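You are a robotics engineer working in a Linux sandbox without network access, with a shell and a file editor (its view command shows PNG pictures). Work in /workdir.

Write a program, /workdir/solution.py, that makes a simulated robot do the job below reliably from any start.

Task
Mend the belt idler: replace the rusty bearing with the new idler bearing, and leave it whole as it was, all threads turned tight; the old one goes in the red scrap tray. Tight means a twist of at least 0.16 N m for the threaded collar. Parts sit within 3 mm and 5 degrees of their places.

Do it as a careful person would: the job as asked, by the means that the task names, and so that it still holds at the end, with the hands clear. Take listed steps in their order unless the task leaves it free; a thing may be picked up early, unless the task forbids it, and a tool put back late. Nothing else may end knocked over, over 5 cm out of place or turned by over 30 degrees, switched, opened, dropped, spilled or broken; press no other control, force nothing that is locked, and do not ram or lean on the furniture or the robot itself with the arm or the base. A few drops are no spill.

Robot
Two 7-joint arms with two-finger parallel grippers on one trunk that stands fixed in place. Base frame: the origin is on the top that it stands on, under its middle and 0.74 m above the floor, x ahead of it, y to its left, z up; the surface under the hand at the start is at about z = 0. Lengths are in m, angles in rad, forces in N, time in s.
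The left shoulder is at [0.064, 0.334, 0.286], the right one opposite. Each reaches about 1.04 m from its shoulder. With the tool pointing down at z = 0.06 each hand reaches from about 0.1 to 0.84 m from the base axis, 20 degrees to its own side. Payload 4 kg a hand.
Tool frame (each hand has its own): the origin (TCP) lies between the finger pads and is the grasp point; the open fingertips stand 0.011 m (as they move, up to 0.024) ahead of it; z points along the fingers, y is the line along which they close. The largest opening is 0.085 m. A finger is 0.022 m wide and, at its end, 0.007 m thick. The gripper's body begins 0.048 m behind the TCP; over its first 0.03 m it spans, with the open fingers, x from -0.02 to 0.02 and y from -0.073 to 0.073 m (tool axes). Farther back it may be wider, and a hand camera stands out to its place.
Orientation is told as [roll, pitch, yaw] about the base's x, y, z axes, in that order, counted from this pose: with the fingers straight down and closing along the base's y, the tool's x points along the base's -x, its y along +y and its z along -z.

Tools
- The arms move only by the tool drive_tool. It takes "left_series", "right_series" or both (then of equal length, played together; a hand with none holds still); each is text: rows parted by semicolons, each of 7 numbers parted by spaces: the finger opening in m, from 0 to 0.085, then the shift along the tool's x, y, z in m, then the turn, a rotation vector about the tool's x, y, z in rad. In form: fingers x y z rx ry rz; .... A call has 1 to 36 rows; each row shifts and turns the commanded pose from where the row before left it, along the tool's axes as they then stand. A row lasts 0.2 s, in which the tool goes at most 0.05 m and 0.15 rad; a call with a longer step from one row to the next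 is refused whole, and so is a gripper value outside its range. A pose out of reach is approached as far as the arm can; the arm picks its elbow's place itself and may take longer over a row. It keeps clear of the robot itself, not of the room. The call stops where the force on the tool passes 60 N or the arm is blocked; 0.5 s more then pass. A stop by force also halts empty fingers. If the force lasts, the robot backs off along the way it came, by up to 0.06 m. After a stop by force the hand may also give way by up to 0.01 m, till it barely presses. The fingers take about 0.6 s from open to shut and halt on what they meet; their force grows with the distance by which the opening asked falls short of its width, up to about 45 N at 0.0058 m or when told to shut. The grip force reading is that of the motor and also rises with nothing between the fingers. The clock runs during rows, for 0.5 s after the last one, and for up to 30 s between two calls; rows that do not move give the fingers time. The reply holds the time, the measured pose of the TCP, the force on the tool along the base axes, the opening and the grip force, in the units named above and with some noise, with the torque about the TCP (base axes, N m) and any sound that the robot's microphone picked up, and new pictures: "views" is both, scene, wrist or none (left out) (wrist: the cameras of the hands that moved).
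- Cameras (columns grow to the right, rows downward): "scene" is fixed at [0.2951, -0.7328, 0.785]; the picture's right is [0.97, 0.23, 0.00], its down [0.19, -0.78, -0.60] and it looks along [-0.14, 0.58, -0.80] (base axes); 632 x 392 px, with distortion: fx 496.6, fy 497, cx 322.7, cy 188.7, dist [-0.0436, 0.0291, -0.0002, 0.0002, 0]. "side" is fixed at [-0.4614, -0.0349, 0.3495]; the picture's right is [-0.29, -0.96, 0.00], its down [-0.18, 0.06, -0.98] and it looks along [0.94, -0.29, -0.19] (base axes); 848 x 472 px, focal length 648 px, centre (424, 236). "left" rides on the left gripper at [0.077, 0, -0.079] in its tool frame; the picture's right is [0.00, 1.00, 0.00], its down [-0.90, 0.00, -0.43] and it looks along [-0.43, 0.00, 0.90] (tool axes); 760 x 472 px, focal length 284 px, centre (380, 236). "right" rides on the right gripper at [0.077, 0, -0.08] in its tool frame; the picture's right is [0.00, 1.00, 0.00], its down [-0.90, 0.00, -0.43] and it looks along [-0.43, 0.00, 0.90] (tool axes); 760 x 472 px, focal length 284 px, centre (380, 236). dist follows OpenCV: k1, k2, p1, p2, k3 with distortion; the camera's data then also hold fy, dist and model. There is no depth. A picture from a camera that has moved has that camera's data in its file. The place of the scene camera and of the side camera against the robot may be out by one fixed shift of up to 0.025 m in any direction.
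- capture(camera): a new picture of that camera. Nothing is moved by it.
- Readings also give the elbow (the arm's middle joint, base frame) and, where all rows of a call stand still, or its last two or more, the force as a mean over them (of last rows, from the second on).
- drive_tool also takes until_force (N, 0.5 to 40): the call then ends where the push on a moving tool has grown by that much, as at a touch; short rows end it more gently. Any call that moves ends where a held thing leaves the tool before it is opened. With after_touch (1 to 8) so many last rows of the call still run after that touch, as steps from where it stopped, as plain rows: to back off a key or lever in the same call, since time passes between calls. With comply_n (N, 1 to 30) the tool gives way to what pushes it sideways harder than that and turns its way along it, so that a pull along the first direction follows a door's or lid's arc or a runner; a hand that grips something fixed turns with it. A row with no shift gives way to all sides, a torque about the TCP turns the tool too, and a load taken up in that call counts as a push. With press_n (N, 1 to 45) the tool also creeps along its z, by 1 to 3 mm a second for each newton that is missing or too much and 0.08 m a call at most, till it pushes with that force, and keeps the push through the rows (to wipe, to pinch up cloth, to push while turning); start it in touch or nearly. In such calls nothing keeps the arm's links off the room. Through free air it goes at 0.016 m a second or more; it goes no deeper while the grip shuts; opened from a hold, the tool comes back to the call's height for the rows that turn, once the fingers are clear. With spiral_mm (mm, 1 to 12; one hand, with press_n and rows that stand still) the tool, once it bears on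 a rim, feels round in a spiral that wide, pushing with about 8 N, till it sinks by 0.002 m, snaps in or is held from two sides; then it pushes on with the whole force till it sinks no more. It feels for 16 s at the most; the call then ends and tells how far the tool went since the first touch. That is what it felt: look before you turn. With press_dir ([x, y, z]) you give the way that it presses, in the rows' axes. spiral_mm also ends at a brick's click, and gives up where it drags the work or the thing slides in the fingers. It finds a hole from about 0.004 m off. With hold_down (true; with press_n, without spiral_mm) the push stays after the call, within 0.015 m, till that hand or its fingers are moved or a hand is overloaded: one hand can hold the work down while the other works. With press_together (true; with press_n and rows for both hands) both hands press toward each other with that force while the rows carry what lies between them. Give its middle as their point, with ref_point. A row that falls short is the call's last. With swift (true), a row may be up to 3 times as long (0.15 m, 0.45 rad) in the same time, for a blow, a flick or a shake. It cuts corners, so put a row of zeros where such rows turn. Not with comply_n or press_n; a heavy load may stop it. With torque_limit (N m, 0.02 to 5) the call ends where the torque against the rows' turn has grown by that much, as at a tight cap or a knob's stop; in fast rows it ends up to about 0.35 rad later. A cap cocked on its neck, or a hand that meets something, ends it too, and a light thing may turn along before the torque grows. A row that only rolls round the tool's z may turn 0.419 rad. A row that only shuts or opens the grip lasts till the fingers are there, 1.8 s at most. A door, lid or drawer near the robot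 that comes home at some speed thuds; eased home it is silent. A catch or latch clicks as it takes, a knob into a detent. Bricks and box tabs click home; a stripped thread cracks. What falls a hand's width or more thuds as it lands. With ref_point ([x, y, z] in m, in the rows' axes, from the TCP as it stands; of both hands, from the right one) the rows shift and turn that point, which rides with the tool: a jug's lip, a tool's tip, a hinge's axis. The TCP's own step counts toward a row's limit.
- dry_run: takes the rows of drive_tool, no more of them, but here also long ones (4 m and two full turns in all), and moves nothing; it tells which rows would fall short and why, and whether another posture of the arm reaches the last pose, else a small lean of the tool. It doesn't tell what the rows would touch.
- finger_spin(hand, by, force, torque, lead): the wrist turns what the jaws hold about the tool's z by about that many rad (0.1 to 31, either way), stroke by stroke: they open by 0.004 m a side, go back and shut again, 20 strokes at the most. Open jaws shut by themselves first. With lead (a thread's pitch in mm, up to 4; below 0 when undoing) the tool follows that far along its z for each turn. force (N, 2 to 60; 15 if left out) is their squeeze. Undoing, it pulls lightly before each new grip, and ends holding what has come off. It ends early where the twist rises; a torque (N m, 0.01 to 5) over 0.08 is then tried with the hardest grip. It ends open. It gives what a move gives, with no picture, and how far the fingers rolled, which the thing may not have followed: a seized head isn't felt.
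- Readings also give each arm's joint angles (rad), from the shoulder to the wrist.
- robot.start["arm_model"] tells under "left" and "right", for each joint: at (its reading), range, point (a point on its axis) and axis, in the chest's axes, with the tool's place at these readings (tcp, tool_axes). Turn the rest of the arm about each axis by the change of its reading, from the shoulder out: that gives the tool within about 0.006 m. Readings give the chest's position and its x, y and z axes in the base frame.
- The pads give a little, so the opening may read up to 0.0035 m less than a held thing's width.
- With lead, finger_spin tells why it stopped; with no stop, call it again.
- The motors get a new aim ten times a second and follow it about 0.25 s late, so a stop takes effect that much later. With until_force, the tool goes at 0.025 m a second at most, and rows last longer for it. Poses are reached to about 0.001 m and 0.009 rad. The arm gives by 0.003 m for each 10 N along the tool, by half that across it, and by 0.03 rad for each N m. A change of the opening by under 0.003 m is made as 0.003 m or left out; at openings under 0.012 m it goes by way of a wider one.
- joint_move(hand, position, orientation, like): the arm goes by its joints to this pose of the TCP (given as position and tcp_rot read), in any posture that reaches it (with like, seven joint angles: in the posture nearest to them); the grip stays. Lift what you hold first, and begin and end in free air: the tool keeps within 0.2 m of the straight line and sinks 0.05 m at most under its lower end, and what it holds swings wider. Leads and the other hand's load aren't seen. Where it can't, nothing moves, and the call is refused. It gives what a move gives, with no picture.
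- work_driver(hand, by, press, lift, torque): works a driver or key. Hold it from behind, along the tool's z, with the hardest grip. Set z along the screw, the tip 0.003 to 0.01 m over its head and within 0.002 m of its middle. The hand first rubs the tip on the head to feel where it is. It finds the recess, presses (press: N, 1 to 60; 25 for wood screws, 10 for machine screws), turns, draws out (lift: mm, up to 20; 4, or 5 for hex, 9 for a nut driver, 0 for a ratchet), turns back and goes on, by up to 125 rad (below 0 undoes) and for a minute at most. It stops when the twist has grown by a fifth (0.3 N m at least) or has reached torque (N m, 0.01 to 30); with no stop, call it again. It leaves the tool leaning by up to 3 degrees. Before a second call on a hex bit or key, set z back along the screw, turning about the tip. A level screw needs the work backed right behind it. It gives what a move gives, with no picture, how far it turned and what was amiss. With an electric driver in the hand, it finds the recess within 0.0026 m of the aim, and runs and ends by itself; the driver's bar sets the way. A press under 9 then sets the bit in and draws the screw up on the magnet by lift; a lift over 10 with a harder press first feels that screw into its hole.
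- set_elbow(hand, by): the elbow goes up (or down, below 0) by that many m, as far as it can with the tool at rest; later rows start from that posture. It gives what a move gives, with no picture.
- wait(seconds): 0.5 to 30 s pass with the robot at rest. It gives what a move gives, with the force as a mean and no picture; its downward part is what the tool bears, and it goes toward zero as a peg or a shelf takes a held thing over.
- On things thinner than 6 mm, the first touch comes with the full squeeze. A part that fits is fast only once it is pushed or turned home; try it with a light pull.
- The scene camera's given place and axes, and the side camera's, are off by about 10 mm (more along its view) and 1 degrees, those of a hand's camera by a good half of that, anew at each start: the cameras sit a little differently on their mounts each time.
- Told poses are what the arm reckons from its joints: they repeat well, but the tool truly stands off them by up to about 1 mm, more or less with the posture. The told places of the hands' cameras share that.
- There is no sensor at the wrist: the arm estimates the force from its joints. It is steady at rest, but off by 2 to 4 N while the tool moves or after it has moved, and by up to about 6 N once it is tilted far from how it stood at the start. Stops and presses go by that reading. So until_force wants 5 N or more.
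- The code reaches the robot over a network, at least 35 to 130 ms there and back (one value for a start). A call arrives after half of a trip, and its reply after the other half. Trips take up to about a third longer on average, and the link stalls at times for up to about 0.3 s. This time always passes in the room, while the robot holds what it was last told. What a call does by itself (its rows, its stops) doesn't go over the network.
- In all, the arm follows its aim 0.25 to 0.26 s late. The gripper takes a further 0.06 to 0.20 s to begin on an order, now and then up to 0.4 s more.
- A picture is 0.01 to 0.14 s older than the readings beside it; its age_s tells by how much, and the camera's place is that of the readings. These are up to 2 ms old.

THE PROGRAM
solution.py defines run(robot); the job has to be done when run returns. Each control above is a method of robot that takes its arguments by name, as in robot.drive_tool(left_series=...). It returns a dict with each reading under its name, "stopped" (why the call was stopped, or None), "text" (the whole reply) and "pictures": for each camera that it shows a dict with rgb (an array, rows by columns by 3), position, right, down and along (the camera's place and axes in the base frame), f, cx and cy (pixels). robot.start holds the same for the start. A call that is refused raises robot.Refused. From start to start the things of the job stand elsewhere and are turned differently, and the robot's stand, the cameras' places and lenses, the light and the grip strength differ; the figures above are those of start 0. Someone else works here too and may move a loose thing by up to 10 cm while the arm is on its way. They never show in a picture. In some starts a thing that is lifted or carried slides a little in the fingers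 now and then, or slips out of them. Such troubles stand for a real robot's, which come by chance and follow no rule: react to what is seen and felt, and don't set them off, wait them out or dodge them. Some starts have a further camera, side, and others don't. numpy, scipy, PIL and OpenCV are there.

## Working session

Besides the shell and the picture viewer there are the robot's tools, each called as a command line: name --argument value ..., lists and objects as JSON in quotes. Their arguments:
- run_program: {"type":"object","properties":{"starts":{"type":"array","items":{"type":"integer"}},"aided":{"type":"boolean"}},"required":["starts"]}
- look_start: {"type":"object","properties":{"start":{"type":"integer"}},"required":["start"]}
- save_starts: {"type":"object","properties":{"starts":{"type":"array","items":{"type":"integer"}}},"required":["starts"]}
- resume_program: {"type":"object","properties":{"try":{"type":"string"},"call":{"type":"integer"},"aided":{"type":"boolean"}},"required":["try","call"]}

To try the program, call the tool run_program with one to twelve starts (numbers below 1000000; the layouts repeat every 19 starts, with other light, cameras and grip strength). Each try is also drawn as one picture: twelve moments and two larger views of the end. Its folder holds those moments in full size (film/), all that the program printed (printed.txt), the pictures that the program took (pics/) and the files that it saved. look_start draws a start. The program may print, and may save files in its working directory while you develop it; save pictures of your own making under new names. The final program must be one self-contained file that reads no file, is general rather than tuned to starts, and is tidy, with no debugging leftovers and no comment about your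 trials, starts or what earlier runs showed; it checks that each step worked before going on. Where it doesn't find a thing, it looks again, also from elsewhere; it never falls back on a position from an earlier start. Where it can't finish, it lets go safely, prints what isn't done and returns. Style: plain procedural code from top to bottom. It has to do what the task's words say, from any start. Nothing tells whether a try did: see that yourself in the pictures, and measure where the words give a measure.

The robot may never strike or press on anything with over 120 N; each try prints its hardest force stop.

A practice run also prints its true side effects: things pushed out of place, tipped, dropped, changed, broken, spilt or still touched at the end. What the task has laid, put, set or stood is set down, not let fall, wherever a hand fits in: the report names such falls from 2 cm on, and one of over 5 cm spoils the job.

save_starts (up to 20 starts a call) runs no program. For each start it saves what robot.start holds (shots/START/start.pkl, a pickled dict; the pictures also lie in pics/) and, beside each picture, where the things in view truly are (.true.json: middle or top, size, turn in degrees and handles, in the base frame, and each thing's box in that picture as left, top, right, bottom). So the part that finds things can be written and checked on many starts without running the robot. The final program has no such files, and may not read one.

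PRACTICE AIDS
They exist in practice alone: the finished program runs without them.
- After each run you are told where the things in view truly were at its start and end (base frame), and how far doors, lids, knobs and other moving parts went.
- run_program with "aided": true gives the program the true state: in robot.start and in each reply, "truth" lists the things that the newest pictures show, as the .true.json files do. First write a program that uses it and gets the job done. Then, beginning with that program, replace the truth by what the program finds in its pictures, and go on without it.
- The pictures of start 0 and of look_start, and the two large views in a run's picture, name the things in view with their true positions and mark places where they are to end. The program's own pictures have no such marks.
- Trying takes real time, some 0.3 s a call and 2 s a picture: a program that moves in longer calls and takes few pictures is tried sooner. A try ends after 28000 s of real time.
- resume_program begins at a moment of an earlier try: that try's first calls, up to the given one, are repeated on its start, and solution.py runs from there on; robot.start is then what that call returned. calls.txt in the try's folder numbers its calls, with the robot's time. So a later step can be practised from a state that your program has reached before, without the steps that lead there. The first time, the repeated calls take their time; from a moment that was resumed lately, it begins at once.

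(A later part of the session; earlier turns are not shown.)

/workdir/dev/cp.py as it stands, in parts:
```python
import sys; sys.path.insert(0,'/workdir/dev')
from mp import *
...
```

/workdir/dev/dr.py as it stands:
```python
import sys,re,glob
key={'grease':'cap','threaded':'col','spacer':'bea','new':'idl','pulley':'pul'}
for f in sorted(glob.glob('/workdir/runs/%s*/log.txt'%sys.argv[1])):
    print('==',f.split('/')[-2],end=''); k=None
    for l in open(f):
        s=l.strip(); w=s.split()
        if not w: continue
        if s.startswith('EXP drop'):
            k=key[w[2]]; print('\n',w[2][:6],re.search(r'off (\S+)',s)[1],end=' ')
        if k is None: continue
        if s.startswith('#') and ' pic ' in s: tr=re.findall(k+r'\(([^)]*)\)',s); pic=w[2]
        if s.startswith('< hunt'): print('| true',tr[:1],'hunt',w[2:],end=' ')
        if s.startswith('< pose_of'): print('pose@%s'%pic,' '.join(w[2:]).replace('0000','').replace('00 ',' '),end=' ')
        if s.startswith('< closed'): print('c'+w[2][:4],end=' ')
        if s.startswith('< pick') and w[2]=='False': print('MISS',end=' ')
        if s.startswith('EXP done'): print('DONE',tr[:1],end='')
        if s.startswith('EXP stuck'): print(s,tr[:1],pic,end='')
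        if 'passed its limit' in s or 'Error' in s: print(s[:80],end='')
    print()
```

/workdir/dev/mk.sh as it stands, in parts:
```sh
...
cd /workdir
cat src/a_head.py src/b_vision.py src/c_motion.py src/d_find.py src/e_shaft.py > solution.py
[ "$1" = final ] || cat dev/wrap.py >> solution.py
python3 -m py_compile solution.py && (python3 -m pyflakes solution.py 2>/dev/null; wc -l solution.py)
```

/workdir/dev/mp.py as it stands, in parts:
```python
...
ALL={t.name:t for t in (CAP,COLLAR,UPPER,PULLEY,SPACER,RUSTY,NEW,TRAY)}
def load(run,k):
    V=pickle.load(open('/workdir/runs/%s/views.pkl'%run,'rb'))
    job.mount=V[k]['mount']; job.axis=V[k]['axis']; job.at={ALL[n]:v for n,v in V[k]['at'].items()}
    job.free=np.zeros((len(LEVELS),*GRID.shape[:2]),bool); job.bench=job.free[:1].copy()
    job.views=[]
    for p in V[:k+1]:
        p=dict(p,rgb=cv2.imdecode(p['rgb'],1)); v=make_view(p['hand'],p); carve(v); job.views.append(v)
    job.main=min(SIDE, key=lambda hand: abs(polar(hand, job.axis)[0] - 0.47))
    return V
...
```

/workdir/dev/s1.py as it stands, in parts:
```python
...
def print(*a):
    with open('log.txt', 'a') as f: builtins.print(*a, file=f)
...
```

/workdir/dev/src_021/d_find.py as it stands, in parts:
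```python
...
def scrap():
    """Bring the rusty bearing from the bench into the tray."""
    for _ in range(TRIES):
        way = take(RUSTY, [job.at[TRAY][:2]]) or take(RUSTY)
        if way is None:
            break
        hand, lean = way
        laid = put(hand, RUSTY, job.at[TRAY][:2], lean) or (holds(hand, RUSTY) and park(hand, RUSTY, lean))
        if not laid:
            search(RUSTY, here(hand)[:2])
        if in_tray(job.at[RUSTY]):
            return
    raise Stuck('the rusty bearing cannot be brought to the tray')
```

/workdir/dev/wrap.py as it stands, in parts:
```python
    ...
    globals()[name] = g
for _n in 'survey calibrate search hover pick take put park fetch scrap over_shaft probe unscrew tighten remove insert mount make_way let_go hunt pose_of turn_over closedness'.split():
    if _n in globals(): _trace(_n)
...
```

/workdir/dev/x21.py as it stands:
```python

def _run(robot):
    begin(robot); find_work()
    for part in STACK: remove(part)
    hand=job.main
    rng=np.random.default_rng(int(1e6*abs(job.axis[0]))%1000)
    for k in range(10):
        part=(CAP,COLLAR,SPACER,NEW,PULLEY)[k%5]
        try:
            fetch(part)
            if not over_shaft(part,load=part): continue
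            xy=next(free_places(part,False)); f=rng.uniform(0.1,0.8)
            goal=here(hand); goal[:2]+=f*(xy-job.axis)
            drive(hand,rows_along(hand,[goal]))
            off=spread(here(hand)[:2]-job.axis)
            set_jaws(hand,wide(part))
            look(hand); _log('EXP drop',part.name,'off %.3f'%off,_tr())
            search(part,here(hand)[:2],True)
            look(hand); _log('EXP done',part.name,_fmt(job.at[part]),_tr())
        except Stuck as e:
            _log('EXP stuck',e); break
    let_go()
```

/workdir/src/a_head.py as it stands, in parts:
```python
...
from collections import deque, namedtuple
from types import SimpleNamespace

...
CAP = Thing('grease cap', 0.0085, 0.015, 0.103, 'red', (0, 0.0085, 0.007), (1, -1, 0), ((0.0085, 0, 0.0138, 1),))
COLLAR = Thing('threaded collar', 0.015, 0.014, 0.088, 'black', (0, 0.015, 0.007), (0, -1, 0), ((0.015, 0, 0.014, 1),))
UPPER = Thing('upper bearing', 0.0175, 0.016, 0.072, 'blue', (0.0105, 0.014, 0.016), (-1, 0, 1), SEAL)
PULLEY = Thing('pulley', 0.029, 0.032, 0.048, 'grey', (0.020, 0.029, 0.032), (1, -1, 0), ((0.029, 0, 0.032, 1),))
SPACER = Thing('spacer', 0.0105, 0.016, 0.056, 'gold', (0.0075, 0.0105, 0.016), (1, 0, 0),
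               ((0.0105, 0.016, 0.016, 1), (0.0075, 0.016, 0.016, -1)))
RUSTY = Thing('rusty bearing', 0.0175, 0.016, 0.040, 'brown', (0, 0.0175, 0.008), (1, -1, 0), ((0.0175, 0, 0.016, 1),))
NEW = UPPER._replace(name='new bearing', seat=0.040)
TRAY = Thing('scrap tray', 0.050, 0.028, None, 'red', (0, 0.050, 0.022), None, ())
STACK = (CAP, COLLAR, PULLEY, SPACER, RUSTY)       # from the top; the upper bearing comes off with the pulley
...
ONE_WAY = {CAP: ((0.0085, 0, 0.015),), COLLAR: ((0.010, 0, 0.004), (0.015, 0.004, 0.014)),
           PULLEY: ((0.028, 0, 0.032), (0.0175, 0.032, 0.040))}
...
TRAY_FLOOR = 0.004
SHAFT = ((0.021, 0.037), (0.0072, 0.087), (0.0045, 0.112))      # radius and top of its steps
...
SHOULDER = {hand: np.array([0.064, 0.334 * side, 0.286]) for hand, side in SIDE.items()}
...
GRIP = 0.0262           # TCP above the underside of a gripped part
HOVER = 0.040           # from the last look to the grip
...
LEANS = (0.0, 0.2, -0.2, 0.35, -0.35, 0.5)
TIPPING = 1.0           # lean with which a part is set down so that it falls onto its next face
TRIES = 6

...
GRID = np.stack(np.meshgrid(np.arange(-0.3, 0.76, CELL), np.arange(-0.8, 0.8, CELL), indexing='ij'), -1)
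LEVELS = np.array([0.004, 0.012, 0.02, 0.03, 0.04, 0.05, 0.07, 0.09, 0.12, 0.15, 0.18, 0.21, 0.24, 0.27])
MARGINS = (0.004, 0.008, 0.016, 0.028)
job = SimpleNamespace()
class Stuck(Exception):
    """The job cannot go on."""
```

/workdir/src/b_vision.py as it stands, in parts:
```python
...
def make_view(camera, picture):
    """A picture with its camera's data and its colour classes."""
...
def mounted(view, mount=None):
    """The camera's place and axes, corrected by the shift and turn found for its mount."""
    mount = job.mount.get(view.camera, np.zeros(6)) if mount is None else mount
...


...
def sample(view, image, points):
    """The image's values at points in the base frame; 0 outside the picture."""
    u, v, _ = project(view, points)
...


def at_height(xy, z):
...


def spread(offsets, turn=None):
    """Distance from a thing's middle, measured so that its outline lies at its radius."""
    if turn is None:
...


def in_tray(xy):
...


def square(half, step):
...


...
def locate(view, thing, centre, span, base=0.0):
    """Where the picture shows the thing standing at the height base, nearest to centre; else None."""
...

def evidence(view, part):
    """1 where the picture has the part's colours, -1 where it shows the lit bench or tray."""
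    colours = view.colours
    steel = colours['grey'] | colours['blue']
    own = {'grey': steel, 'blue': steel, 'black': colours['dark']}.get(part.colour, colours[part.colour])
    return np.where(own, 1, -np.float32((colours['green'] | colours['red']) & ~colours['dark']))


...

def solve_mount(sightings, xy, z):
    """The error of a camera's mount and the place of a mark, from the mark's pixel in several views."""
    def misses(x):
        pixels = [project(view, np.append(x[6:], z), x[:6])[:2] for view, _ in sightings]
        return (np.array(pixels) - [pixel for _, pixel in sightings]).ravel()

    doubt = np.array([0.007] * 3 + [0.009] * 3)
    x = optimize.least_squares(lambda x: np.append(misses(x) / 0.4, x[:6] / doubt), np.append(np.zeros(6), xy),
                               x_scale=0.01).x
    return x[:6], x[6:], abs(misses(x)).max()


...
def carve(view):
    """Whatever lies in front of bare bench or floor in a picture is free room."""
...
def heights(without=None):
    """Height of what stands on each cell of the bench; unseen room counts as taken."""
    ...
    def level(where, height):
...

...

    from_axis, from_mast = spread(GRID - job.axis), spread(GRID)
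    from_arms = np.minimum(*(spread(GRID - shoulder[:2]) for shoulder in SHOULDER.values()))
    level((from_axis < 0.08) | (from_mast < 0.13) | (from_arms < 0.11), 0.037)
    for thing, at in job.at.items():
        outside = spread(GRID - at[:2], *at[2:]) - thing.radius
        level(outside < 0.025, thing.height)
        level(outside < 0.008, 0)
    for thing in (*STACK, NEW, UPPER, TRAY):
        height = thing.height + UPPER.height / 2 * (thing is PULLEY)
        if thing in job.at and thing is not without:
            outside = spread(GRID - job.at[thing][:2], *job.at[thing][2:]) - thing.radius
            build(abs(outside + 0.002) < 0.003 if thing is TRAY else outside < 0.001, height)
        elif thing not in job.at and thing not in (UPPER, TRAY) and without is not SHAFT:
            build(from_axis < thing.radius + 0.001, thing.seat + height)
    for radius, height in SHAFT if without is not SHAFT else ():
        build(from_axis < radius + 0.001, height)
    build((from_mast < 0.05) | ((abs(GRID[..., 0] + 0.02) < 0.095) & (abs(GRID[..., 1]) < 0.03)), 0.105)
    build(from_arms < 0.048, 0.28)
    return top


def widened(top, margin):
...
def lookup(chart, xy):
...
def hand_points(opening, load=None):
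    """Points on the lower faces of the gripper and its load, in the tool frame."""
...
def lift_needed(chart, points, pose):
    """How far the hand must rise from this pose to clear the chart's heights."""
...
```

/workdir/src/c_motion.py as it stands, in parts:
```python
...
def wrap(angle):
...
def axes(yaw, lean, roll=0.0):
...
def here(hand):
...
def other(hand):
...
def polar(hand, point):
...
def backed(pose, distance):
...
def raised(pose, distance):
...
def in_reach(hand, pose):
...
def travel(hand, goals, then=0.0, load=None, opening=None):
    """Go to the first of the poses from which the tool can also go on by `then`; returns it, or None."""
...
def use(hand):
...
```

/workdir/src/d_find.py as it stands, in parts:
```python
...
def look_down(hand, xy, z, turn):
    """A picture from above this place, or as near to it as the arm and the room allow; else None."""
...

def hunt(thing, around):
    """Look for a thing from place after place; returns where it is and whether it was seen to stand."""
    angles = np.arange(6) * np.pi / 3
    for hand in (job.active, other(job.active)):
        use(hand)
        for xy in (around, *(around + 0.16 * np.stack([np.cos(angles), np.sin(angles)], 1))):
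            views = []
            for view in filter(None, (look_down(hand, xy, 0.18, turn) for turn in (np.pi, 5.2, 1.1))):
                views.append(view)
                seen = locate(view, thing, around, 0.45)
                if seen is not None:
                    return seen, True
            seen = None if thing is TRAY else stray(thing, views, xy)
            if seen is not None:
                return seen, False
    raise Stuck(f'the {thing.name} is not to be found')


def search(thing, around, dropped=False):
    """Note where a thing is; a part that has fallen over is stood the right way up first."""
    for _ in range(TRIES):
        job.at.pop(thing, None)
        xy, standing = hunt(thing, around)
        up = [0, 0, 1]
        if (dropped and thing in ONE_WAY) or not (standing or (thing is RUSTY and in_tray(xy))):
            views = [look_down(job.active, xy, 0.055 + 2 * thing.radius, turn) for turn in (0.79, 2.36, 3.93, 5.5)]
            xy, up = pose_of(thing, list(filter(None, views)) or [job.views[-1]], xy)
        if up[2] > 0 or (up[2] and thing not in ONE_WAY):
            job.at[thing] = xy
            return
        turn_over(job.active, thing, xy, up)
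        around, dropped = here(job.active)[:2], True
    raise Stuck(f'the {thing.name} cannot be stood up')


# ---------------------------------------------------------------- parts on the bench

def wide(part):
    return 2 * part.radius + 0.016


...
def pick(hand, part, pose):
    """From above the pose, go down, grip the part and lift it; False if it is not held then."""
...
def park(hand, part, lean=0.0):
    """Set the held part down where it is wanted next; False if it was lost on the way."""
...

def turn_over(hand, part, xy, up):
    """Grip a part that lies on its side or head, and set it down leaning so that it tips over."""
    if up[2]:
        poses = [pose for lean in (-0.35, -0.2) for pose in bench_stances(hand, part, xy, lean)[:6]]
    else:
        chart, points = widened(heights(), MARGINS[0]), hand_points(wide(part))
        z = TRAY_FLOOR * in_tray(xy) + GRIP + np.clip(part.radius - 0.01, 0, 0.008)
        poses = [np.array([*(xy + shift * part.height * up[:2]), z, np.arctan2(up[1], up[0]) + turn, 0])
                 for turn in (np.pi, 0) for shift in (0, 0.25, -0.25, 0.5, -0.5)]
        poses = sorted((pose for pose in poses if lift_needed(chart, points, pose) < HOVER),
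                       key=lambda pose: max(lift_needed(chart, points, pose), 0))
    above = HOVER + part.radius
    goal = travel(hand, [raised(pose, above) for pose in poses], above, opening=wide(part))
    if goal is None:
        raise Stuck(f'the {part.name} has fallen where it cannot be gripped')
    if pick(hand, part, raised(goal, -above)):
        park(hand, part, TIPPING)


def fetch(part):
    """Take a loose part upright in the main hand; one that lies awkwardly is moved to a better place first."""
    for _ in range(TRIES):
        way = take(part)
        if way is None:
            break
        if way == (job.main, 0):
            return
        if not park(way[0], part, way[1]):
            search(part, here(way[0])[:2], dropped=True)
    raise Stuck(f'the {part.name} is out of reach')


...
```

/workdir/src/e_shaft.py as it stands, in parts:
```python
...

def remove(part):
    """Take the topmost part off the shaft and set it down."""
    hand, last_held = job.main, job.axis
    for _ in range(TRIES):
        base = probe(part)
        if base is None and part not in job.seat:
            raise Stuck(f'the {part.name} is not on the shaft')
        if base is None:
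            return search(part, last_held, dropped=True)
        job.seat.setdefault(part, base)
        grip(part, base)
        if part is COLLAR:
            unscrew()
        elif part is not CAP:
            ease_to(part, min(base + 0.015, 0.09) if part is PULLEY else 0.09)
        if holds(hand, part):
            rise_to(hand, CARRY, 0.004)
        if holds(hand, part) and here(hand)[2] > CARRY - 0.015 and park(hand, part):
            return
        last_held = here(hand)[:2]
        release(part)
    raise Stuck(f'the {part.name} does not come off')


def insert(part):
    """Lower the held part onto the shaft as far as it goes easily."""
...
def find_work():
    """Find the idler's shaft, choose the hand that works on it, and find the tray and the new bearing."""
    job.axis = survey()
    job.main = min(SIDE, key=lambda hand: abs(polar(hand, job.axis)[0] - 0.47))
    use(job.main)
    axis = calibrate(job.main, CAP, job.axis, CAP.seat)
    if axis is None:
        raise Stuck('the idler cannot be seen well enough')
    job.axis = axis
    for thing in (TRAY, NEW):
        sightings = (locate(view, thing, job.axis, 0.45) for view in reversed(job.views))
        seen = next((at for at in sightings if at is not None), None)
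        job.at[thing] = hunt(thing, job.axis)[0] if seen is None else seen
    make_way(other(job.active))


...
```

View /workdir/view/lie.png

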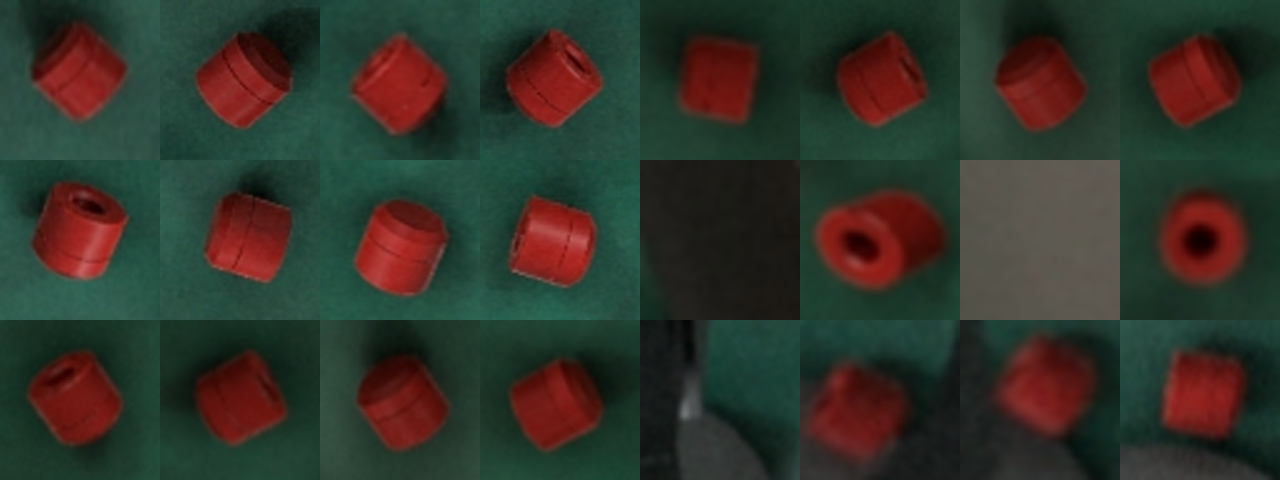

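```bash
cd /workdir; python3 - <<'EOF'
def sub(f,a,b):
    s=open('src/'+f).read(); assert s.count(a)==1,(f,a,s.count(a)); open('src/'+f,'w').write(s.replace(a,b))
s=open('src/b_vision.py').read()
i=s.index('def evidence('); j=s.index('def solve_mount(')
s=s[:i]+s[j:]
s+='''
# ---------------------------------------------------------------- parts that have fallen

def evidence(view, part, xy):
    """1 where the part's colours show just above the bench, -1 where the bench does, 0 where the view is barred."""
    colours = view.colours
    steel = colours['grey'] | colours['blue']
    own = {'grey': steel, 'blue': steel, 'black': colours['dark']}.get(part.colour, colours[part.colour])
    ground = (colours['green'] | colours['red']) & ~colours['dark']
    points = at_height(xy, FALLEN)
    chart = widened(np.maximum(heights(), TRAY.height * in_tray(GRID) * (part is CAP)), MARGINS[0])
    in_sight = np.ones(xy.shape[:-1], bool)
    for share in np.linspace(0, 1, 40) ** 2:
        ray = points + share * (mounted(view)[0] - points)
        in_sight &= lookup(chart, ray[..., :2]) < ray[..., 2]
    return in_sight * sample(view, np.where(own, 1, -1 * ground), points)


def stray(part, views, around):
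    """A place nearby where the part's colours have turned up on what was bare; else None."""
    plane = square(0.16, 0.002) + around
    score = cv2.GaussianBlur(sum(evidence(view, part, plane) for view in views), (0, 0), part.radius / 0.005)
    score *= lookup(job.bench[0], plane) | in_tray(plane)
    return plane.reshape(-1, 2)[np.argmax(score)] if score.max() > 1.1 else None


def rim(up):
    """Unit vectors all round an axis that is upright or level."""
    across = np.cross(up, [0, 1, 0] if up[2] else [0, 0, 1])
    angle = np.linspace(0, 2 * np.pi, 32, endpoint=False)
    return np.outer(np.cos(angle), across) + np.outer(np.sin(angle), np.cross(up, across))


def closedness(views, middle, out):
    """How bright the middle of one end of the cap is against its rim: about 1 if closed, far less if open."""
    end = middle + out * CAP.height / 2
    ratios = []
    for view in views:
        sight = mounted(view)[0] - end
        if sight @ out > 0.2 * np.linalg.norm(sight):
            red = sample(view, view.rgb[..., 0], end + np.multiply.outer([0.001, 0.003, 0.006], rim(out)))
            ratios.append(red[:2].min() / (np.median(red[2]) + 1))
    return min(ratios, default=0.7)


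def pose_of(part, views, xy):
    """Match the part's shape to its silhouettes: its middle, the direction of its top, and how well it fits."""
    body = ONE_WAY.get(part, ((part.radius, 0, part.height),))
    step, half, floor = 0.0005, body[-1][2] / 2, TRAY_FLOOR * in_tray(xy)
    plane = square(2 * part.radius + 0.04, step) + xy
    images = [evidence(view, part, plane) for view in views]
    rated = []
    for up in np.array([[0, 0, 1], [0, 0, -1], *rim([0, 0, 1])]):
        middle, score, area = np.array([0, 0, floor + (half if up[2] else part.radius)]), 0, 0
        for view, image in zip(views, images):
            eye, shadow = mounted(view)[0] - [*xy, 0], np.zeros_like(image)
            for radius, *ends in body:
                rays = np.concatenate([middle + radius * rim(up) + (end - half) * up for end in ends]) - eye
                cells = (eye + rays * (FALLEN - eye[2]) / rays[:, 2:])[:, 1::-1] / step + len(plane) // 2
                cv2.fillConvexPoly(shadow, cv2.convexHull(np.int32(16 * cells)), 1, shift=4)
            score += cv2.filter2D(image, -1, shadow, borderType=cv2.BORDER_CONSTANT)
            area += shadow.sum()
        score[spread(plane - xy) > part.radius + 0.01] = -np.inf
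        rated.append((score.max(), area, middle + [*plane.reshape(-1, 2)[np.argmax(score)], 0], up))
    score, area, middle, up = max(rated, key=lambda entry: entry[0])
    if part is CAP and closedness(views, middle, up) < closedness(views, middle, -up):
        up = -up
    return middle[:2], up if part in ONE_WAY or not up[2] else abs(up), score / area

'''
open('src/b_vision.py','w').write(s)
sub('a_head.py',"TRIES = 6","FALLEN = 0.014          # height at which fallen parts are looked for\nTRIES = 6")
EOF
cat > dev/t6.py <<'EOF'
# pose_of and stray on the drop data
import sys,re,glob; sys.path.insert(0,'/workdir/dev')
from mp import *
P={'cap':CAP,'collar':COLLAR,'spacer':SPACER,'new':NEW,'pulley':PULLEY,'rusty':RUSTY}
key={'cap':'cap','collar':'col','spacer':'bea','new':'idl','pulley':'pul','rusty':'rus'}
for f in sorted(glob.glob('/workdir/runs/%s*/log.txt'%sys.argv[1])):
    run=f.split('/')[-2]; V=pickle.load(open(f.replace('log.txt','views.pkl'),'rb'))
    job.free=np.zeros((len(LEVELS),*GRID.shape[:2]),bool); job.bench=job.free[:1].copy(); views=[]
    job.mount=V[-1]['mount']; pics=[]
    for l in open(f):
        s=l.strip(); w=s.split()
        if s.startswith('#') and ' pic ' in s:
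            p=V[int(w[2])]; v=make_view(p['hand'],dict(p,rgb=cv2.imdecode(p['rgb'],1))); carve(v); views.append(v); pics.append(v); last=s
            job.axis=p['axis']; job.at={ALL[n]:x for n,x in p['at'].items()}
        if s.startswith('> hunt'): pics=[]; part=P.get(w[2]); around=np.array([float(x) for x in re.findall(r'-?\d\.\d+',s)[:2]])
        if s.startswith('< hunt') and part:
            if 'False' in s and len(pics)==3: print('   stray',stray(part,pics,around))
            pics=[]
        if s.startswith('> pose_of'):
            xy=np.array([float(x) for x in re.findall(r'-?\d\.\d+',s)[:2]])
            xy,up,q=pose_of(part,pics or views[-1:],xy); m=np.array([*xy,0.0075 if up[2] else 0.0085])
            print(run[-2:],w[2],len(pics),re.findall(key[w[2]]+r'\(([^)]*)\)',last)[:1],np.round(1000*xy),np.round(up,2),'q %.2f'%q,('%.2f %.2f'%(closedness(pics,m,up),closedness(pics,m,-up))) if part is CAP else '')
EOF
time python3 dev/t6.py 024
```

```text
40 cap 1 ['54 39 9|90'] [55. 38.] [ 0.83  0.56 -0.  ] q 0.38 0.97 0.70
41 cap 4 ['223 123 8|180'] [224. 122.] [-0. -0. -1.] q 0.86 0.70 0.07
41 cap 4 ['125 124 9|90'] [126. 123.] [-0.98  0.2  -0.  ] q 0.59 0.71 0.65
41 cap 4 ['116 128 8|180'] [117. 128.] [-0. -0. -1.] q 0.84 0.70 0.06
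41 cap 4 ['285 237 9|90'] [286. 236.] [ 0.  1. -0.] q 0.82 0.92 0.39
41 cap 4 ['116 126 8|0'] [117. 125.] [0. 0. 1.] q 0.80 0.99 0.70
41 collar 4 [] [355. 155.] [ 0.  0. -1.] q 0.73 
41 collar 4 ['279 138 7|0'] [280. 137.] [0. 0. 1.] q 0.97 
   stray [0.2142 0.1414]
41 spacer 4 ['213 142 11|90'] [214. 142.] [-0. -1.  0.] q 0.71 
46 cap 4 ['-55 -228 9|90'] [ 318. -153.] [-0.83  0.56 -0.  ] q 0.05 0.90 0.28
   stray [ 0.1605 -0.1439]
46 cap 4 ['-55 -228 9|90'] [ 170. -150.] [-0.56  0.83 -0.  ] q 0.41 0.90 0.51
50 cap 2 ['141 -293 8|180'] [ 142. -294.] [-0. -0. -1.] q 0.41 0.70 0.18
50 cap 4 ['171 -138 9|90'] [ 170. -138.] [ 1. -0. -0.] q 0.82 0.85 0.81
50 cap 3 ['91 -139 8|180'] [ 144. -140.] [ 0.83 -0.56  0.  ] q -1.00 0.88 0.70
50 cap 3 ['91 -139 8|180'] [  91. -139.] [-0. -0. -1.] q 0.81 0.70 0.08
50 cap 3 ['170 -134 9|90'] [ 169. -134.] [ 1. -0. -0.] q 0.82 0.78 0.70
50 cap 3 ['163 -140 8|0'] [ 163. -140.] [0. 0. 1.] q 0.79 1.02 0.70
50 collar 3 [] [ 163. -118.] [ 0.  0. -1.] q 0.87 
50 collar 3 ['192 -181 7|0'] [ 192. -181.] [0. 0. 1.] q 0.93 
50 new 3 ['386 74 18|90'] [195.   5.] [ 0.56 -0.83  0.  ] q 0.11 
50 pulley 4 ['87 -133 24|180'] [  86. -133.] [ 0.  0. -1.] q 0.82 
50 pulley 3 ['65 -138 28|90'] [183.  18.] [0. 0. 1.] q 0.03 
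52 cap 4 ['401 -398 9|90'] [ 399. -398.] [ 0.92 -0.38  0.  ] q 0.30 0.70 0.11
55 collar 4 ['127 187 7|180'] [130. 187.] [ 0.  0. -1.] q 0.88 
55 collar 4 ['285 71 7|0'] [287.  70.] [0. 0. 1.] q 0.92 
55 cap 4 ['340 57 8|0'] [341.  58.] [0. 0. 1.] q 0.57 1.06 0.70
55 collar 4 ['256 45 7|0'] [258.  45.] [0. 0. 1.] q 0.89 
   stray [0.1657 0.0134]
55 pulley 4 ['166 15 28|90'] [174.  20.] [ 1. -0.  0.] q 0.37 
real	2m40.476s
user	2m40.046s
sys	0m9.314s
```

```bash
cd /workdir; cat > dev/t7.py <<'EOF'
import sys; sys.path.insert(0,'/workdir/dev')
from mp import *
run,k,part,xy=sys.argv[1],int(sys.argv[2]),ALL[sys.argv[3]],np.array([float(sys.argv[4]),float(sys.argv[5])])
load(run,k)
plane=square(0.09,0.0006)+xy
A=[];B=[]
for v in job.views[-4:]:
    A.append(np.stack([sample(v,v.rgb[...,c],at_height(plane,FALLEN)) for c in (2,1,0)],-1)); B.append((127+127*evidence(v,part,plane))[...,None].repeat(3,2))
top=lookup(heights(),plane); A.append(np.clip(top*2500,0,255)[...,None].repeat(3,2)); B.append(255.*lookup(job.bench[0],plane)[...,None].repeat(3,2))
cv2.imwrite('/workdir/view/lie.png',np.vstack([np.hstack([a[::-1,::-1] for a in A]),np.hstack([b[::-1,::-1] for b in B])]).astype(np.uint8))
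EOF
python3 dev/t7.py 024_start55 60 pulley 0.166 0.015
```

```text
(no output)
```

View /workdir/view/lie.png

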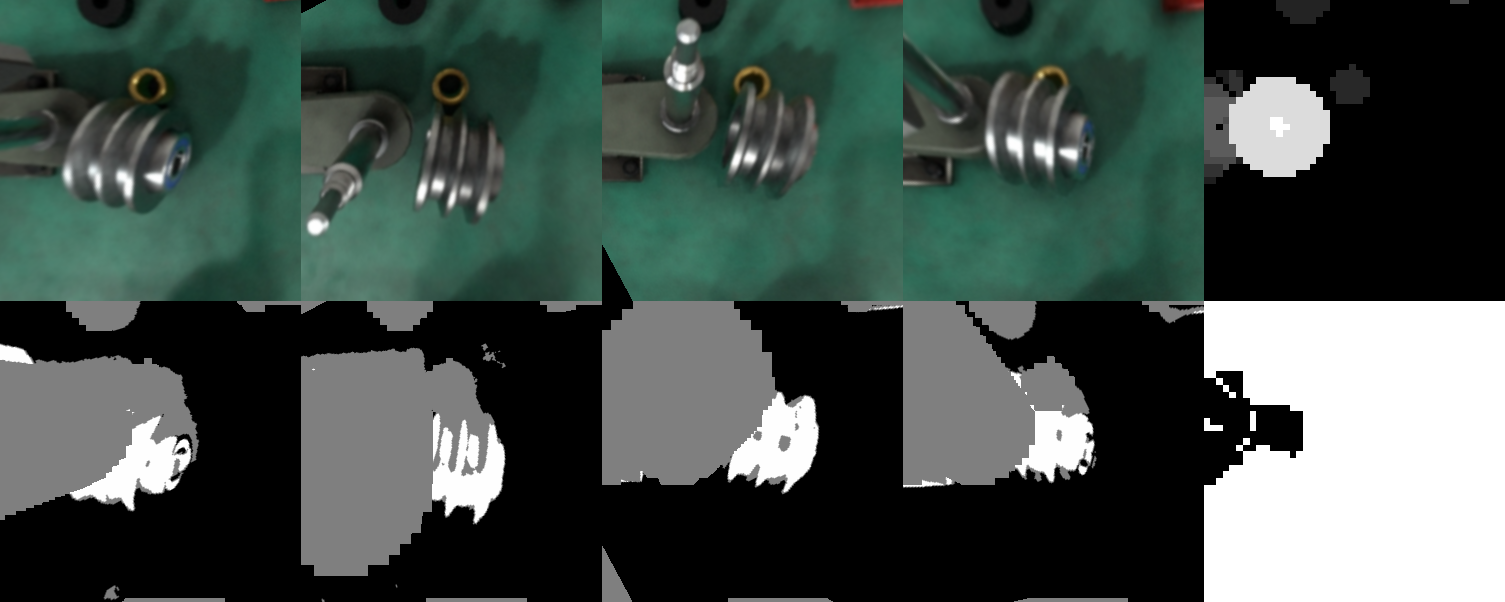

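```bash
cd /workdir; python3 - <<'EOF'
def sub(f,a,b):
    s=open('src/'+f).read(); assert s.count(a)==1,(f,a,s.count(a)); open('src/'+f,'w').write(s.replace(a,b))
sub('b_vision.py',"""    for thing in (*STACK, NEW, UPPER, TRAY):
        height = thing.height + UPPER.height / 2 * (thing is PULLEY)
        if thing in job.at and thing is not without:
""","""    for thing in {*STACK, NEW, *job.at} - {without}:
        height = thing.height + UPPER.height / 2 * (thing is PULLEY)
        if thing in job.at:
""")
sub('b_vision.py',"elif thing not in job.at and thing not in (UPPER, TRAY) and without is not SHAFT:","elif without is not SHAFT:")
s=open('src/b_vision.py').read()
i=s.index('def evidence('); j=s.index('def stray(')
s=s[:i]+'''def evidence(view, part, xy):
    """Up to 1 where the part may show at these places, -1 where the bench does, 0 behind known things."""
    colours, points = view.colours, at_height(xy, FALLEN)
    own = colours[{'blue': 'grey', 'black': 'dark'}.get(part.colour, part.colour)]
    ground = (colours['green'] | colours['red']) & ~colours['dark']
    seen = sample(view, np.select([own, ground], [1, -1], 0.3), points)
    chart = widened(np.maximum(heights(part), TRAY.height * in_tray(GRID) * (part is CAP)), MARGINS[0])
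    for share in np.linspace(0, 1, 40) ** 2:
        ray = points + share * (mounted(view)[0] - points)
        seen[(lookup(chart, ray[..., :2]) > ray[..., 2]) & (seen > 0)] = 0
    return seen


'''+s[j:]
i=s.index('def closedness('); j=s.index('def pose_of(')
s=s[:i]+'''def is_hollow(views, xy):
    """Whether the standing cap has its dark opening on top."""
    points = [*xy, CAP.height] + np.multiply.outer([0.001, 0.006], rim([0, 0, 1]))
    inner, outer = np.median([sample(view, view.rgb[..., 0], points) for view in views], 2).T
    return np.any(inner < 0.5 * outer)


'''+s[j:]
open('src/b_vision.py','w').write(s)
sub('b_vision.py',"""    if part is CAP and closedness(views, middle, up) < closedness(views, middle, -up):
        up = -up
    return middle[:2], up if part in ONE_WAY or not up[2] else abs(up), score / area
""","""    if up[2] and part not in (COLLAR, PULLEY):
        up = np.array([0, 0, -1 if part is CAP and is_hollow(views, middle[:2]) else 1])
    return middle[:2], up, score / area
""")
s=open('src/d_find.py').read()
i=s.index('def hunt('); j=s.index('# ---------------------------------------------------------------- parts on the bench')
s=s[:i]+'''def hunt(thing, around):
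    """Look over the bench from place after place; yields where the thing may be, and whether it seems to stand."""
    places = around + square(0.8, 0.2).reshape(-1, 2)
    places = places[lookup(widened(job.bench[0], 0.08), places) > 0]
    for hand in (job.active, other(job.active)):
        use(hand)
        for xy in sorted(places[spread(places - SHOULDER[hand][:2]) < 0.8], key=lambda xy: spread(xy - around)):
            views = []
            for view in filter(None, (look_down(hand, xy, 0.2, turn) for turn in (np.pi, 5.2, 1.1))):
                views.append(view)
                yield locate(view, thing, around, 0.45), True
            if views and thing is not TRAY:
                yield stray(thing, views, xy), False


def find(thing, around):
    """Where a thing is and where its top points; doubtful sightings are checked from all sides."""
    rejected = []
    for seen, standing in hunt(thing, around):
        if seen is None or any(spread(seen - xy) < 0.02 for xy in rejected):
            continue
        if (standing and thing not in ONE_WAY) or (thing is RUSTY and in_tray(seen)):
            return seen, np.array([0, 0, 1])
        z = 0.055 + 2 * thing.radius + max(abs(polar(job.active, seen)[0] - 0.46) - 0.19, 0)
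        views = list(filter(None, (look_down(job.active, seen, z, turn) for turn in (0.79, 2.36, 3.93, 5.5))))
        xy, up, fit = pose_of(thing, views, seen) if len(views) > 1 else (seen, None, 0)
        if fit > 0.25:
            return xy, up
        rejected.append(seen)
    raise Stuck(f'the {thing.name} is not to be found')


def search(thing, around):
    """Note where a thing is; a part that has fallen over is stood the right way up first."""
    expected = np.zeros(3)
    for _ in range(2 * TRIES):
        job.at.pop(thing, None)
        xy, up = find(thing, around)
        if up[2] > 0:
            job.at[thing] = xy
            return
        if thing is CAP and not up[2] and up @ expected < 0:
            up = -up
        expected = turn_over(thing, xy, up)
        around = here(job.active)[:2]
    raise Stuck(f'the {thing.name} cannot be stood up')


'''+s[j:]
i=s.index('def turn_over('); j=s.index('def fetch(')
s=s[:i]+'''def fallen_grips(hand, part, xy, up):
    """Grips for a part on its side or head as (pose, the part as the jaws meet it, whether to tip it), best first."""
    endwise = part._replace(radius=ONE_WAY.get(part, [[part.height]])[-1][-1] / 2)
    families = [(0, part), (np.pi, part), (np.pi / 2, endwise), (-np.pi / 2, endwise)]
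    yaw = np.arctan2(-up[1], -up[0])
    base = TRAY_FLOOR * in_tray(xy) + (0 if up[2] else np.clip(part.radius - 0.01, 0, 0.008))
    chart = widened(heights(part), MARGINS[0])
    rated = []
    for turn, shape in [(turn, part) for turn in np.arange(0, 6.2, 0.3)] if up[2] else families:
        for lean, shift in product(LEANS, (0, 0.004, -0.004, 0.008, -0.008)):
            middle = xy + shift * np.array([np.cos(yaw + turn), np.sin(yaw + turn)])
            pose = backed(np.array([*middle, base + 0.01 * (1 + abs(lean)), yaw + turn, lean]), GRIP - 0.01)
            tip = hand == job.main and (lean < 0 if up[2] else turn == 0 and lean <= 0)
            blocked = max(lift_needed(chart, hand_points(wide(shape)), pose), 0)
            twist = abs(wrap(pose[3] - polar(hand, xy)[1] - np.pi))
            if blocked < 0.015 and twist < 2.7 and in_reach(hand, pose) and in_reach(hand, raised(pose, HOVER)):
                cost = 300 * blocked + 100 * abs(shift) + abs(lean + 0.35 * abs(up[2])) + 0.1 * twist - tip
                rated.append((cost, pose, shape, tip))
    return [entry[1:] for entry in sorted(rated, key=lambda entry: entry[0])[:12]]


def turn_over(part, xy, up):
    """Tip a fallen part onto its next face, or move it to where that can be done; returns its top's direction."""
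    above = HOVER + part.radius
    for hand in (job.main, other(job.main)):
        for pose, shape, tip in fallen_grips(hand, part, xy, up):
            use(hand)
            if travel(hand, [raised(pose, above)], above, opening=wide(shape)) is None:
                continue
            if pick(hand, shape, pose) and park(hand, shape, TIPPING if tip else pose[4]):
                del job.at[shape]
                return axes(*here(hand)[3:]) @ axes(*pose[3:]).T @ up
            return up
    raise Stuck(f'the {part.name} has fallen where it cannot be gripped')


'''+s[j:]
s=s.replace(", dropped=True","")
open('src/d_find.py','w').write(s)
s=open('src/e_shaft.py').read().replace(", dropped=True","").replace("hunt(thing, job.axis)[0]","find(thing, job.axis)[0]"); open('src/e_shaft.py','w').write(s)
sub('a_head.py',"from types import","from itertools import product\nfrom types import")
s=open('dev/wrap.py').read().replace("hunt pose_of turn_over closedness","find pose_of turn_over"); open('dev/wrap.py','w').write(s)
s=open('dev/t6.py').read().replace(""",('%.2f %.2f'%(closedness(pics,m,up),closedness(pics,m,-up))) if part is CAP else ''""",""); open('dev/t6.py','w').write(s)
EOF
for s in 40 41 46 50 52 55; do python3 dev/t6.py 024_start$s > /tmp/t6_$s.txt 2>&1 & done; wait; cat /tmp/t6_*.txt; nproc
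```

```text
40 cap 1 ['54 39 9|90'] [58. 39.] [-1.  0.  0.] q 0.45
41 cap 4 ['223 123 8|180'] [224. 122.] [ 0  0 -1] q 0.90
41 cap 4 ['125 124 9|90'] [126. 123.] [ 0.98 -0.2   0.  ] q 0.80
41 cap 4 ['116 128 8|180'] [117. 128.] [ 0  0 -1] q 0.88
41 cap 4 ['285 237 9|90'] [286. 236.] [-0. -1.  0.] q 0.86
41 cap 4 ['116 126 8|0'] [117. 125.] [0 0 1] q 0.85
41 collar 4 [] [355. 155.] [ 0.  0. -1.] q 0.73
41 collar 4 ['279 138 7|0'] [280. 137.] [0. 0. 1.] q 0.97
   stray [0.2142 0.1414]
41 spacer 4 ['213 142 11|90'] [214. 142.] [-0. -1.  0.] q 0.76
46 cap 4 ['-55 -228 9|90'] [ 321. -152.] [-0.56 -0.83  0.  ] q 0.10
   stray [ 0.1605 -0.1439]
46 cap 4 ['-55 -228 9|90'] [ 170. -150.] [ 0.56 -0.83  0.  ] q 0.42
50 cap 2 ['141 -293 8|180'] [ 142. -294.] [-0.83 -0.56  0.  ] q 0.41
50 cap 4 ['171 -138 9|90'] [ 170. -138.] [-1.  0.  0.] q 0.87
50 cap 3 ['91 -139 8|180'] [ 144. -140.] [ 0.83 -0.56  0.  ] q -1.00
50 cap 3 ['91 -139 8|180'] [  91. -139.] [ 0  0 -1] q 0.86
50 cap 3 ['170 -134 9|90'] [ 169. -134.] [-1.  0.  0.] q 0.87
50 cap 3 ['163 -140 8|0'] [ 163. -140.] [0 0 1] q 0.85
50 collar 3 [] [ 163. -118.] [ 0.  0. -1.] q 0.85
50 collar 3 ['192 -181 7|0'] [ 192. -181.] [0. 0. 1.] q 0.93
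50 new 3 ['386 74 18|90'] [196.   8.] [ 0.71 -0.71  0.  ] q 0.18
50 pulley 4 ['87 -133 24|180'] [  86. -133.] [ 0.  0. -1.] q 0.82
50 pulley 3 ['65 -138 28|90'] [185.   7.] [0. 0. 1.] q 0.08
52 cap 4 ['401 -398 9|90'] [ 400. -398.] [0 0 1] q 0.48
55 collar 4 ['127 187 7|180'] [130. 187.] [ 0.  0. -1.] q 0.88
55 collar 4 ['285 71 7|0'] [287.  70.] [0. 0. 1.] q 0.92
55 cap 4 ['340 57 8|0'] [341.  58.] [0 0 1] q 0.64
55 collar 4 ['256 45 7|0'] [258.  45.] [0. 0. 1.] q 0.89
   stray [0.1677 0.0114]
55 pulley 4 ['166 15 28|90'] [175.  14.] [ 0.2  -0.98  0.  ] q 0.50
2
```

```bash
cd /workdir; python3 - <<'EOF'
def sub(f,a,b):
    s=open('src/'+f).read(); assert s.count(a)==1,(f,a,s.count(a)); open('src/'+f,'w').write(s.replace(a,b))
sub('d_find.py',"""    for hand in (job.active, other(job.active)):
        use(hand)
        for xy in sorted(""","""    first = job.main if polar(job.main, around)[0] < 0.72 else other(job.main)
    for hand in (first, other(first)):
        use(hand)
        for xy in sorted(""")
sub('e_shaft.py',"""            remove(part)
        elif""","""            remove(part)
            search(part, job.at[part])
        elif""")
s=open('dev/x21.py').read().replace("part=(CAP,COLLAR,SPACER,NEW,PULLEY)[k%5]","part=(CAP,COLLAR,SPACER,NEW,PULLEY)[(k+k0)%5]").replace("    for k in range(10):","    k0=rng.integers(5)\n    for k in range(7):").replace("here(hand)[:2],True)","here(hand)[:2])")
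open('dev/x21.py','w').write(s)
s=open('dev/dr.py').read().replace("'< hunt'","'< find'").replace("'hunt',w[2:]","' '.join(w[2:]).replace('0000','').replace('00 ',' ')").replace("""print('pose@%s'%pic,' '.join(w[2:]).replace('0000','').replace('00 ',' '),end=' ')""","""print('q@%s=%s'%(pic,s.split(',')[-1][:4]),end=' ')""")
open('dev/dr.py','w').write(s)
EOF
dev/mk.sh; cat dev/x21.py >> solution.py
```

```text
1141 solution.py
```

run_program --starts '[50,46,40,41,52,55,57,58]' --aided true

```text
start 50: the program ran to its end; ended at 760 s after 539 calls; force stops 0; side effects: id pulley was dropped, not set down; id new was dropped, not set down; id nut was dropped, not set down; picture: runs/025_start50/film.png
truly, at the start (base frame, m): idler bearing middle [0.108, -0.093, 0.008], turned -114.0 degrees; idler pulley middle [0.18, -0.04, 0.064], turned -90.0 degrees; idler bearing middle [0.18, -0.04, 0.08], turned -90.0 degrees; threaded collar middle [0.18, -0.04, 0.095], turned -90.0 degrees; grease cap middle [0.18, -0.04, 0.111], turned -90.0 degrees; rusty bearing middle [0.18, -0.04, 0.048], turned -90.0 degrees; red scrap tray top [0.3, -0.082, 0.004], turned 55.0 degrees; leaflet middle [0.509, -0.069, 0.133], turned -89.0 degrees; scrap tray middle [0.3, -0.082, 0.014], turned 55.0 degrees
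truly, at the end (base frame, m): idler bearing middle [0.095, -0.021, 0.008], turned 35.0 degrees; bearing spacer middle [0.181, -0.119, 0.008], turned -172.0 degrees; idler pulley middle [0.269, 0.018, 0.016], turned -116.0 degrees; idler bearing middle [0.27, 0.018, 0.032], turned -78.0 degrees; threaded collar middle [0.184, -0.165, 0.007], turned 22.0 degrees; grease cap middle [0.122, -0.162, 0.008], turned 99.0 degrees; rusty bearing middle [0.298, -0.08, 0.012], turned -75.0 degrees; red scrap tray top [0.3, -0.082, 0.004], turned 55.0 degrees; scrap tray middle [0.3, -0.082, 0.014], turned 55.0 degrees; leaflet middle [0.509, -0.069, 0.133], turned -89.0 degrees

start 46: the program ran to its end; ended at 1394 s after 1284 calls; force stops 0; side effects: id nut was dropped, not set down; id pulley was dropped, not set down; id new was dropped, not set down; picture: runs/025_start46/film.png
truly, at the start (base frame, m): idler bearing middle [0.279, 0.104, 0.008], turned 141.0 degrees; idler pulley middle [0.18, 0.06, 0.064], turned -90.0 degrees; idler bearing middle [0.18, 0.06, 0.08], turned -90.0 degrees; threaded collar middle [0.18, 0.06, 0.095], turned -90.0 degrees; grease cap middle [0.18, 0.06, 0.111], turned -90.0 degrees; red scrap tray top [0.245, -0.136, 0.004], turned 20.0 degrees; leaflet middle [0.484, 0.135, 0.133], turned -92.0 degrees; scrap tray middle [0.245, -0.136, 0.014], turned 20.0 degrees
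truly, at the end (base frame, m): idler bearing middle [0.189, 0.009, 0.008], turned 74.0 degrees; bearing spacer middle [0.209, -0.076, 0.008], turned 131.0 degrees; idler pulley middle [0.173, 0.267, 0.028], turned 142.0 degrees; idler bearing middle [0.183, 0.28, 0.028], turned 142.0 degrees; threaded collar middle [0.267, 0.005, 0.007], turned 158.0 degrees; grease cap middle [0.143, -0.02, 0.008], turned -140.0 degrees; rusty bearing middle [0.244, -0.132, 0.012], turned -82.0 degrees; red scrap tray top [0.245, -0.136, 0.004], turned 20.0 degrees; leaflet middle [0.485, 0.135, 0.133], turned -92.0 degrees

start 40: the program ran to its end; ended at 1096 s after 742 calls; force stops 0; side effects: id pulley was dropped, not set down; id nut was dropped, not set down; id new was dropped, not set down; picture: runs/025_start40/film.png
truly, at the start (base frame, m): idler bearing middle [0.185, 0.092, 0.008], turned -72.0 degrees; idler pulley middle [0.18, 0.16, 0.064], turned -90.0 degrees; idler bearing middle [0.18, 0.16, 0.08], turned -90.0 degrees; threaded collar middle [0.18, 0.16, 0.095], turned -90.0 degrees; grease cap middle [0.18, 0.16, 0.111], turned -90.0 degrees; red scrap tray top [0.163, -0.078, 0.004], turned 110.0 degrees; leaflet middle [0.462, 0.213, 0.133], turned -81.0 degrees; scrap tray middle [0.163, -0.078, 0.014], turned 110.0 degrees
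truly, at the end (base frame, m):

start 41: the program ran to its end; ended at 1221 s after 1011 calls; force stops 0; side effects: none; picture: runs/025_start41/film.png
truly, at the start (base frame, m): idler bearing middle [0.108, 0.06, 0.008], turned 18.0 degrees; idler pulley middle [0.18, 0.16, 0.064], turned -90.0 degrees; idler bearing middle [0.18, 0.16, 0.08], turned -90.0 degrees; threaded collar middle [0.18, 0.16, 0.095], turned -90.0 degrees; grease cap middle [0.18, 0.16, 0.111], turned -90.0 degrees; rusty bearing middle [0.18, 0.16, 0.048], turned -90.0 degrees; red scrap tray top [0.13, -0.12, 0.004], turned -90.0 degrees; leaflet middle [0.509, 0.075, 0.133], turned -92.0 degrees; scrap tray middle [0.13, -0.12, 0.014], turned -90.0 degrees
truly, at the end (base frame, m): idler bearing middle [0.239, 0.209, 0.008], turned 14.0 degrees; bearing spacer middle [0.071, 0.121, 0.008], turned -173.0 degrees; idler pulley middle [0.178, 0.038, 0.016], turned -64.0 degrees; idler bearing middle [0.178, 0.038, 0.032], turned -13.0 degrees; threaded collar middle [0.258, 0.165, 0.007], turned -169.0 degrees; grease cap middle [0.24, 0.097, 0.009], turned -10.0 degrees; rusty bearing middle [0.319, 0.093, 0.008], turned -21.0 degrees; red scrap tray top [0.13, -0.12, 0.004], turned -90.0 degrees; leaflet middle [0.509, 0.075, 0.133], turned -92.0 degrees; scrap tray middle [0.13, -0.12, 0.014], turned -90.0 degrees

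start 52: the program ran to its end; ended at 950 s after 712 calls; force stops 0; side effects: none; picture: runs/025_start52/film.png
truly, at the start (base frame, m): idler bearing middle [0.326, -0.195, 0.008], turned -5.0 degrees; idler pulley middle [0.226, -0.255, 0.064], turned -45.0 degrees; idler bearing middle [0.226, -0.255, 0.08], turned -45.0 degrees; threaded collar middle [0.226, -0.255, 0.095], turned -45.0 degrees; grease cap middle [0.226, -0.255, 0.111], turned -45.0 degrees; rusty bearing middle [0.226, -0.255, 0.048], turned -45.0 degrees; red scrap tray top [0.389, -0.488, 0.004], turned -45.0 degrees; scrap tray middle [0.389, -0.488, 0.014], turned -45.0 degrees; leaflet middle [0.436, -0.07, 0.133], turned -51.0 degrees
truly, at the end (base frame, m): idler bearing middle [0.281, -0.228, 0.008], turned 13.0 degrees; bearing spacer middle [0.245, -0.299, 0.008], turned -55.0 degrees; idler pulley middle [0.314, -0.194, 0.016], turned 119.0 degrees; idler bearing middle [0.314, -0.194, 0.032], turned 108.0 degrees; threaded collar middle [0.252, -0.243, 0.015], turned 114.0 degrees; grease cap middle [0.266, -0.276, 0.008], turned -63.0 degrees; rusty bearing middle [0.228, -0.072, 0.008], turned -85.0 degrees; red scrap tray top [0.389, -0.488, 0.004], turned -45.0 degrees; leaflet middle [0.442, -0.063, 0.133], turned -49.0 degrees; scrap tray middle [0.389, -0.488, 0.014], turned -45.0 degrees

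start 55: the program ran to its end; ended at 631 s after 439 calls; force stops 0; side effects: none; picture: runs/025_start55/film.png
truly, at the start (base frame, m): idler bearing middle [0.146, 0.006, 0.008], turned -116.0 degrees; idler pulley middle [0.18, 0.06, 0.064], turned -90.0 degrees; idler bearing middle [0.18, 0.06, 0.08], turned -90.0 degrees; threaded collar middle [0.18, 0.06, 0.095], turned -90.0 degrees; grease cap middle [0.18, 0.06, 0.111], turned -90.0 degrees; red scrap tray top [0.317, -0.11, 0.004], turned 97.0 degrees; leaflet middle [0.501, 0.062, 0.133], turned -87.0 degrees; scrap tray middle [0.317, -0.11, 0.014], turned 97.0 degrees
truly, at the end (base frame, m): idler bearing middle [0.146, 0.006, 0.008], turned -116.0 degrees; bearing spacer middle [0.139, 0.035, 0.011], turned -22.0 degrees; idler pulley middle [0.296, 0.101, 0.016], turned -17.0 degrees; idler bearing middle [0.296, 0.101, 0.032], turned 52.0 degrees; threaded collar middle [0.133, 0.074, 0.01], turned 39.0 degrees; grease cap middle [0.257, 0.01, 0.008], turned -125.0 degrees; rusty bearing middle [0.316, -0.099, 0.012], turned 2.0 degrees; red scrap tray top [0.317, -0.11, 0.004], turned 97.0 degrees; scrap tray middle [0.317, -0.11, 0.014], turned 97.0 degrees; leaflet middle [0.501, 0.062, 0.133], turned -87.0 degrees

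start 57: the program ran to its end; ended at 1241 s after 896 calls; force stops 0; side effects: none; picture: runs/025_start57/film.png
truly, at the start (base frame, m): idler bearing middle [0.354, -0.392, 0.008], turned 56.0 degrees; idler pulley middle [0.226, -0.255, 0.064], turned -45.0 degrees; idler bearing middle [0.226, -0.255, 0.08], turned -45.0 degrees; threaded collar middle [0.226, -0.255, 0.095], turned -45.0 degrees; grease cap middle [0.226, -0.255, 0.111], turned -45.0 degrees; red scrap tray top [0.301, -0.197, 0.004], turned -62.0 degrees; leaflet middle [0.376, 0.016, 0.133], turned -43.0 degrees; scrap tray middle [0.301, -0.197, 0.014], turned -62.0 degrees
truly, at the end (base frame, m):

start 58: the program ran to its end; ended at 553 s after 386 calls; force stops 0; side effects: id pulley is still touched; picture: runs/025_start58/film.png
truly, at the start (base frame, m): idler bearing middle [0.27, 0.14, 0.008], turned -85.0 degrees; idler pulley middle [0.18, 0.11, 0.064], turned -90.0 degrees; idler bearing middle [0.18, 0.11, 0.08], turned -90.0 degrees; threaded collar middle [0.18, 0.11, 0.095], turned -90.0 degrees; grease cap middle [0.18, 0.11, 0.111], turned -90.0 degrees; red scrap tray top [0.13, -0.17, 0.004], turned -90.0 degrees; leaflet middle [0.489, 0.124, 0.133], turned -89.0 degrees; scrap tray middle [0.13, -0.17, 0.014], turned -90.0 degrees
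truly, at the end (base frame, m): idler bearing middle [0.228, 0.091, 0.008], turned -156.0 degrees; bearing spacer middle [0.197, -0.012, 0.008], turned -101.0 degrees; idler pulley middle [0.059, 0.051, 0.028], turned -1.0 degrees; idler bearing middle [0.055, 0.049, 0.012], turned -70.0 degrees; threaded collar middle [0.247, 0.045, 0.007], turned 111.0 degrees; grease cap middle [0.14, 0.032, 0.008], turned -152.0 degrees; rusty bearing middle [0.191, 0.04, 0.008], turned -112.0 degrees; red scrap tray top [0.13, -0.17, 0.004], turned -90.0 degrees; scrap tray middle [0.13, -0.17, 0.014], turned -90.0 degrees
```

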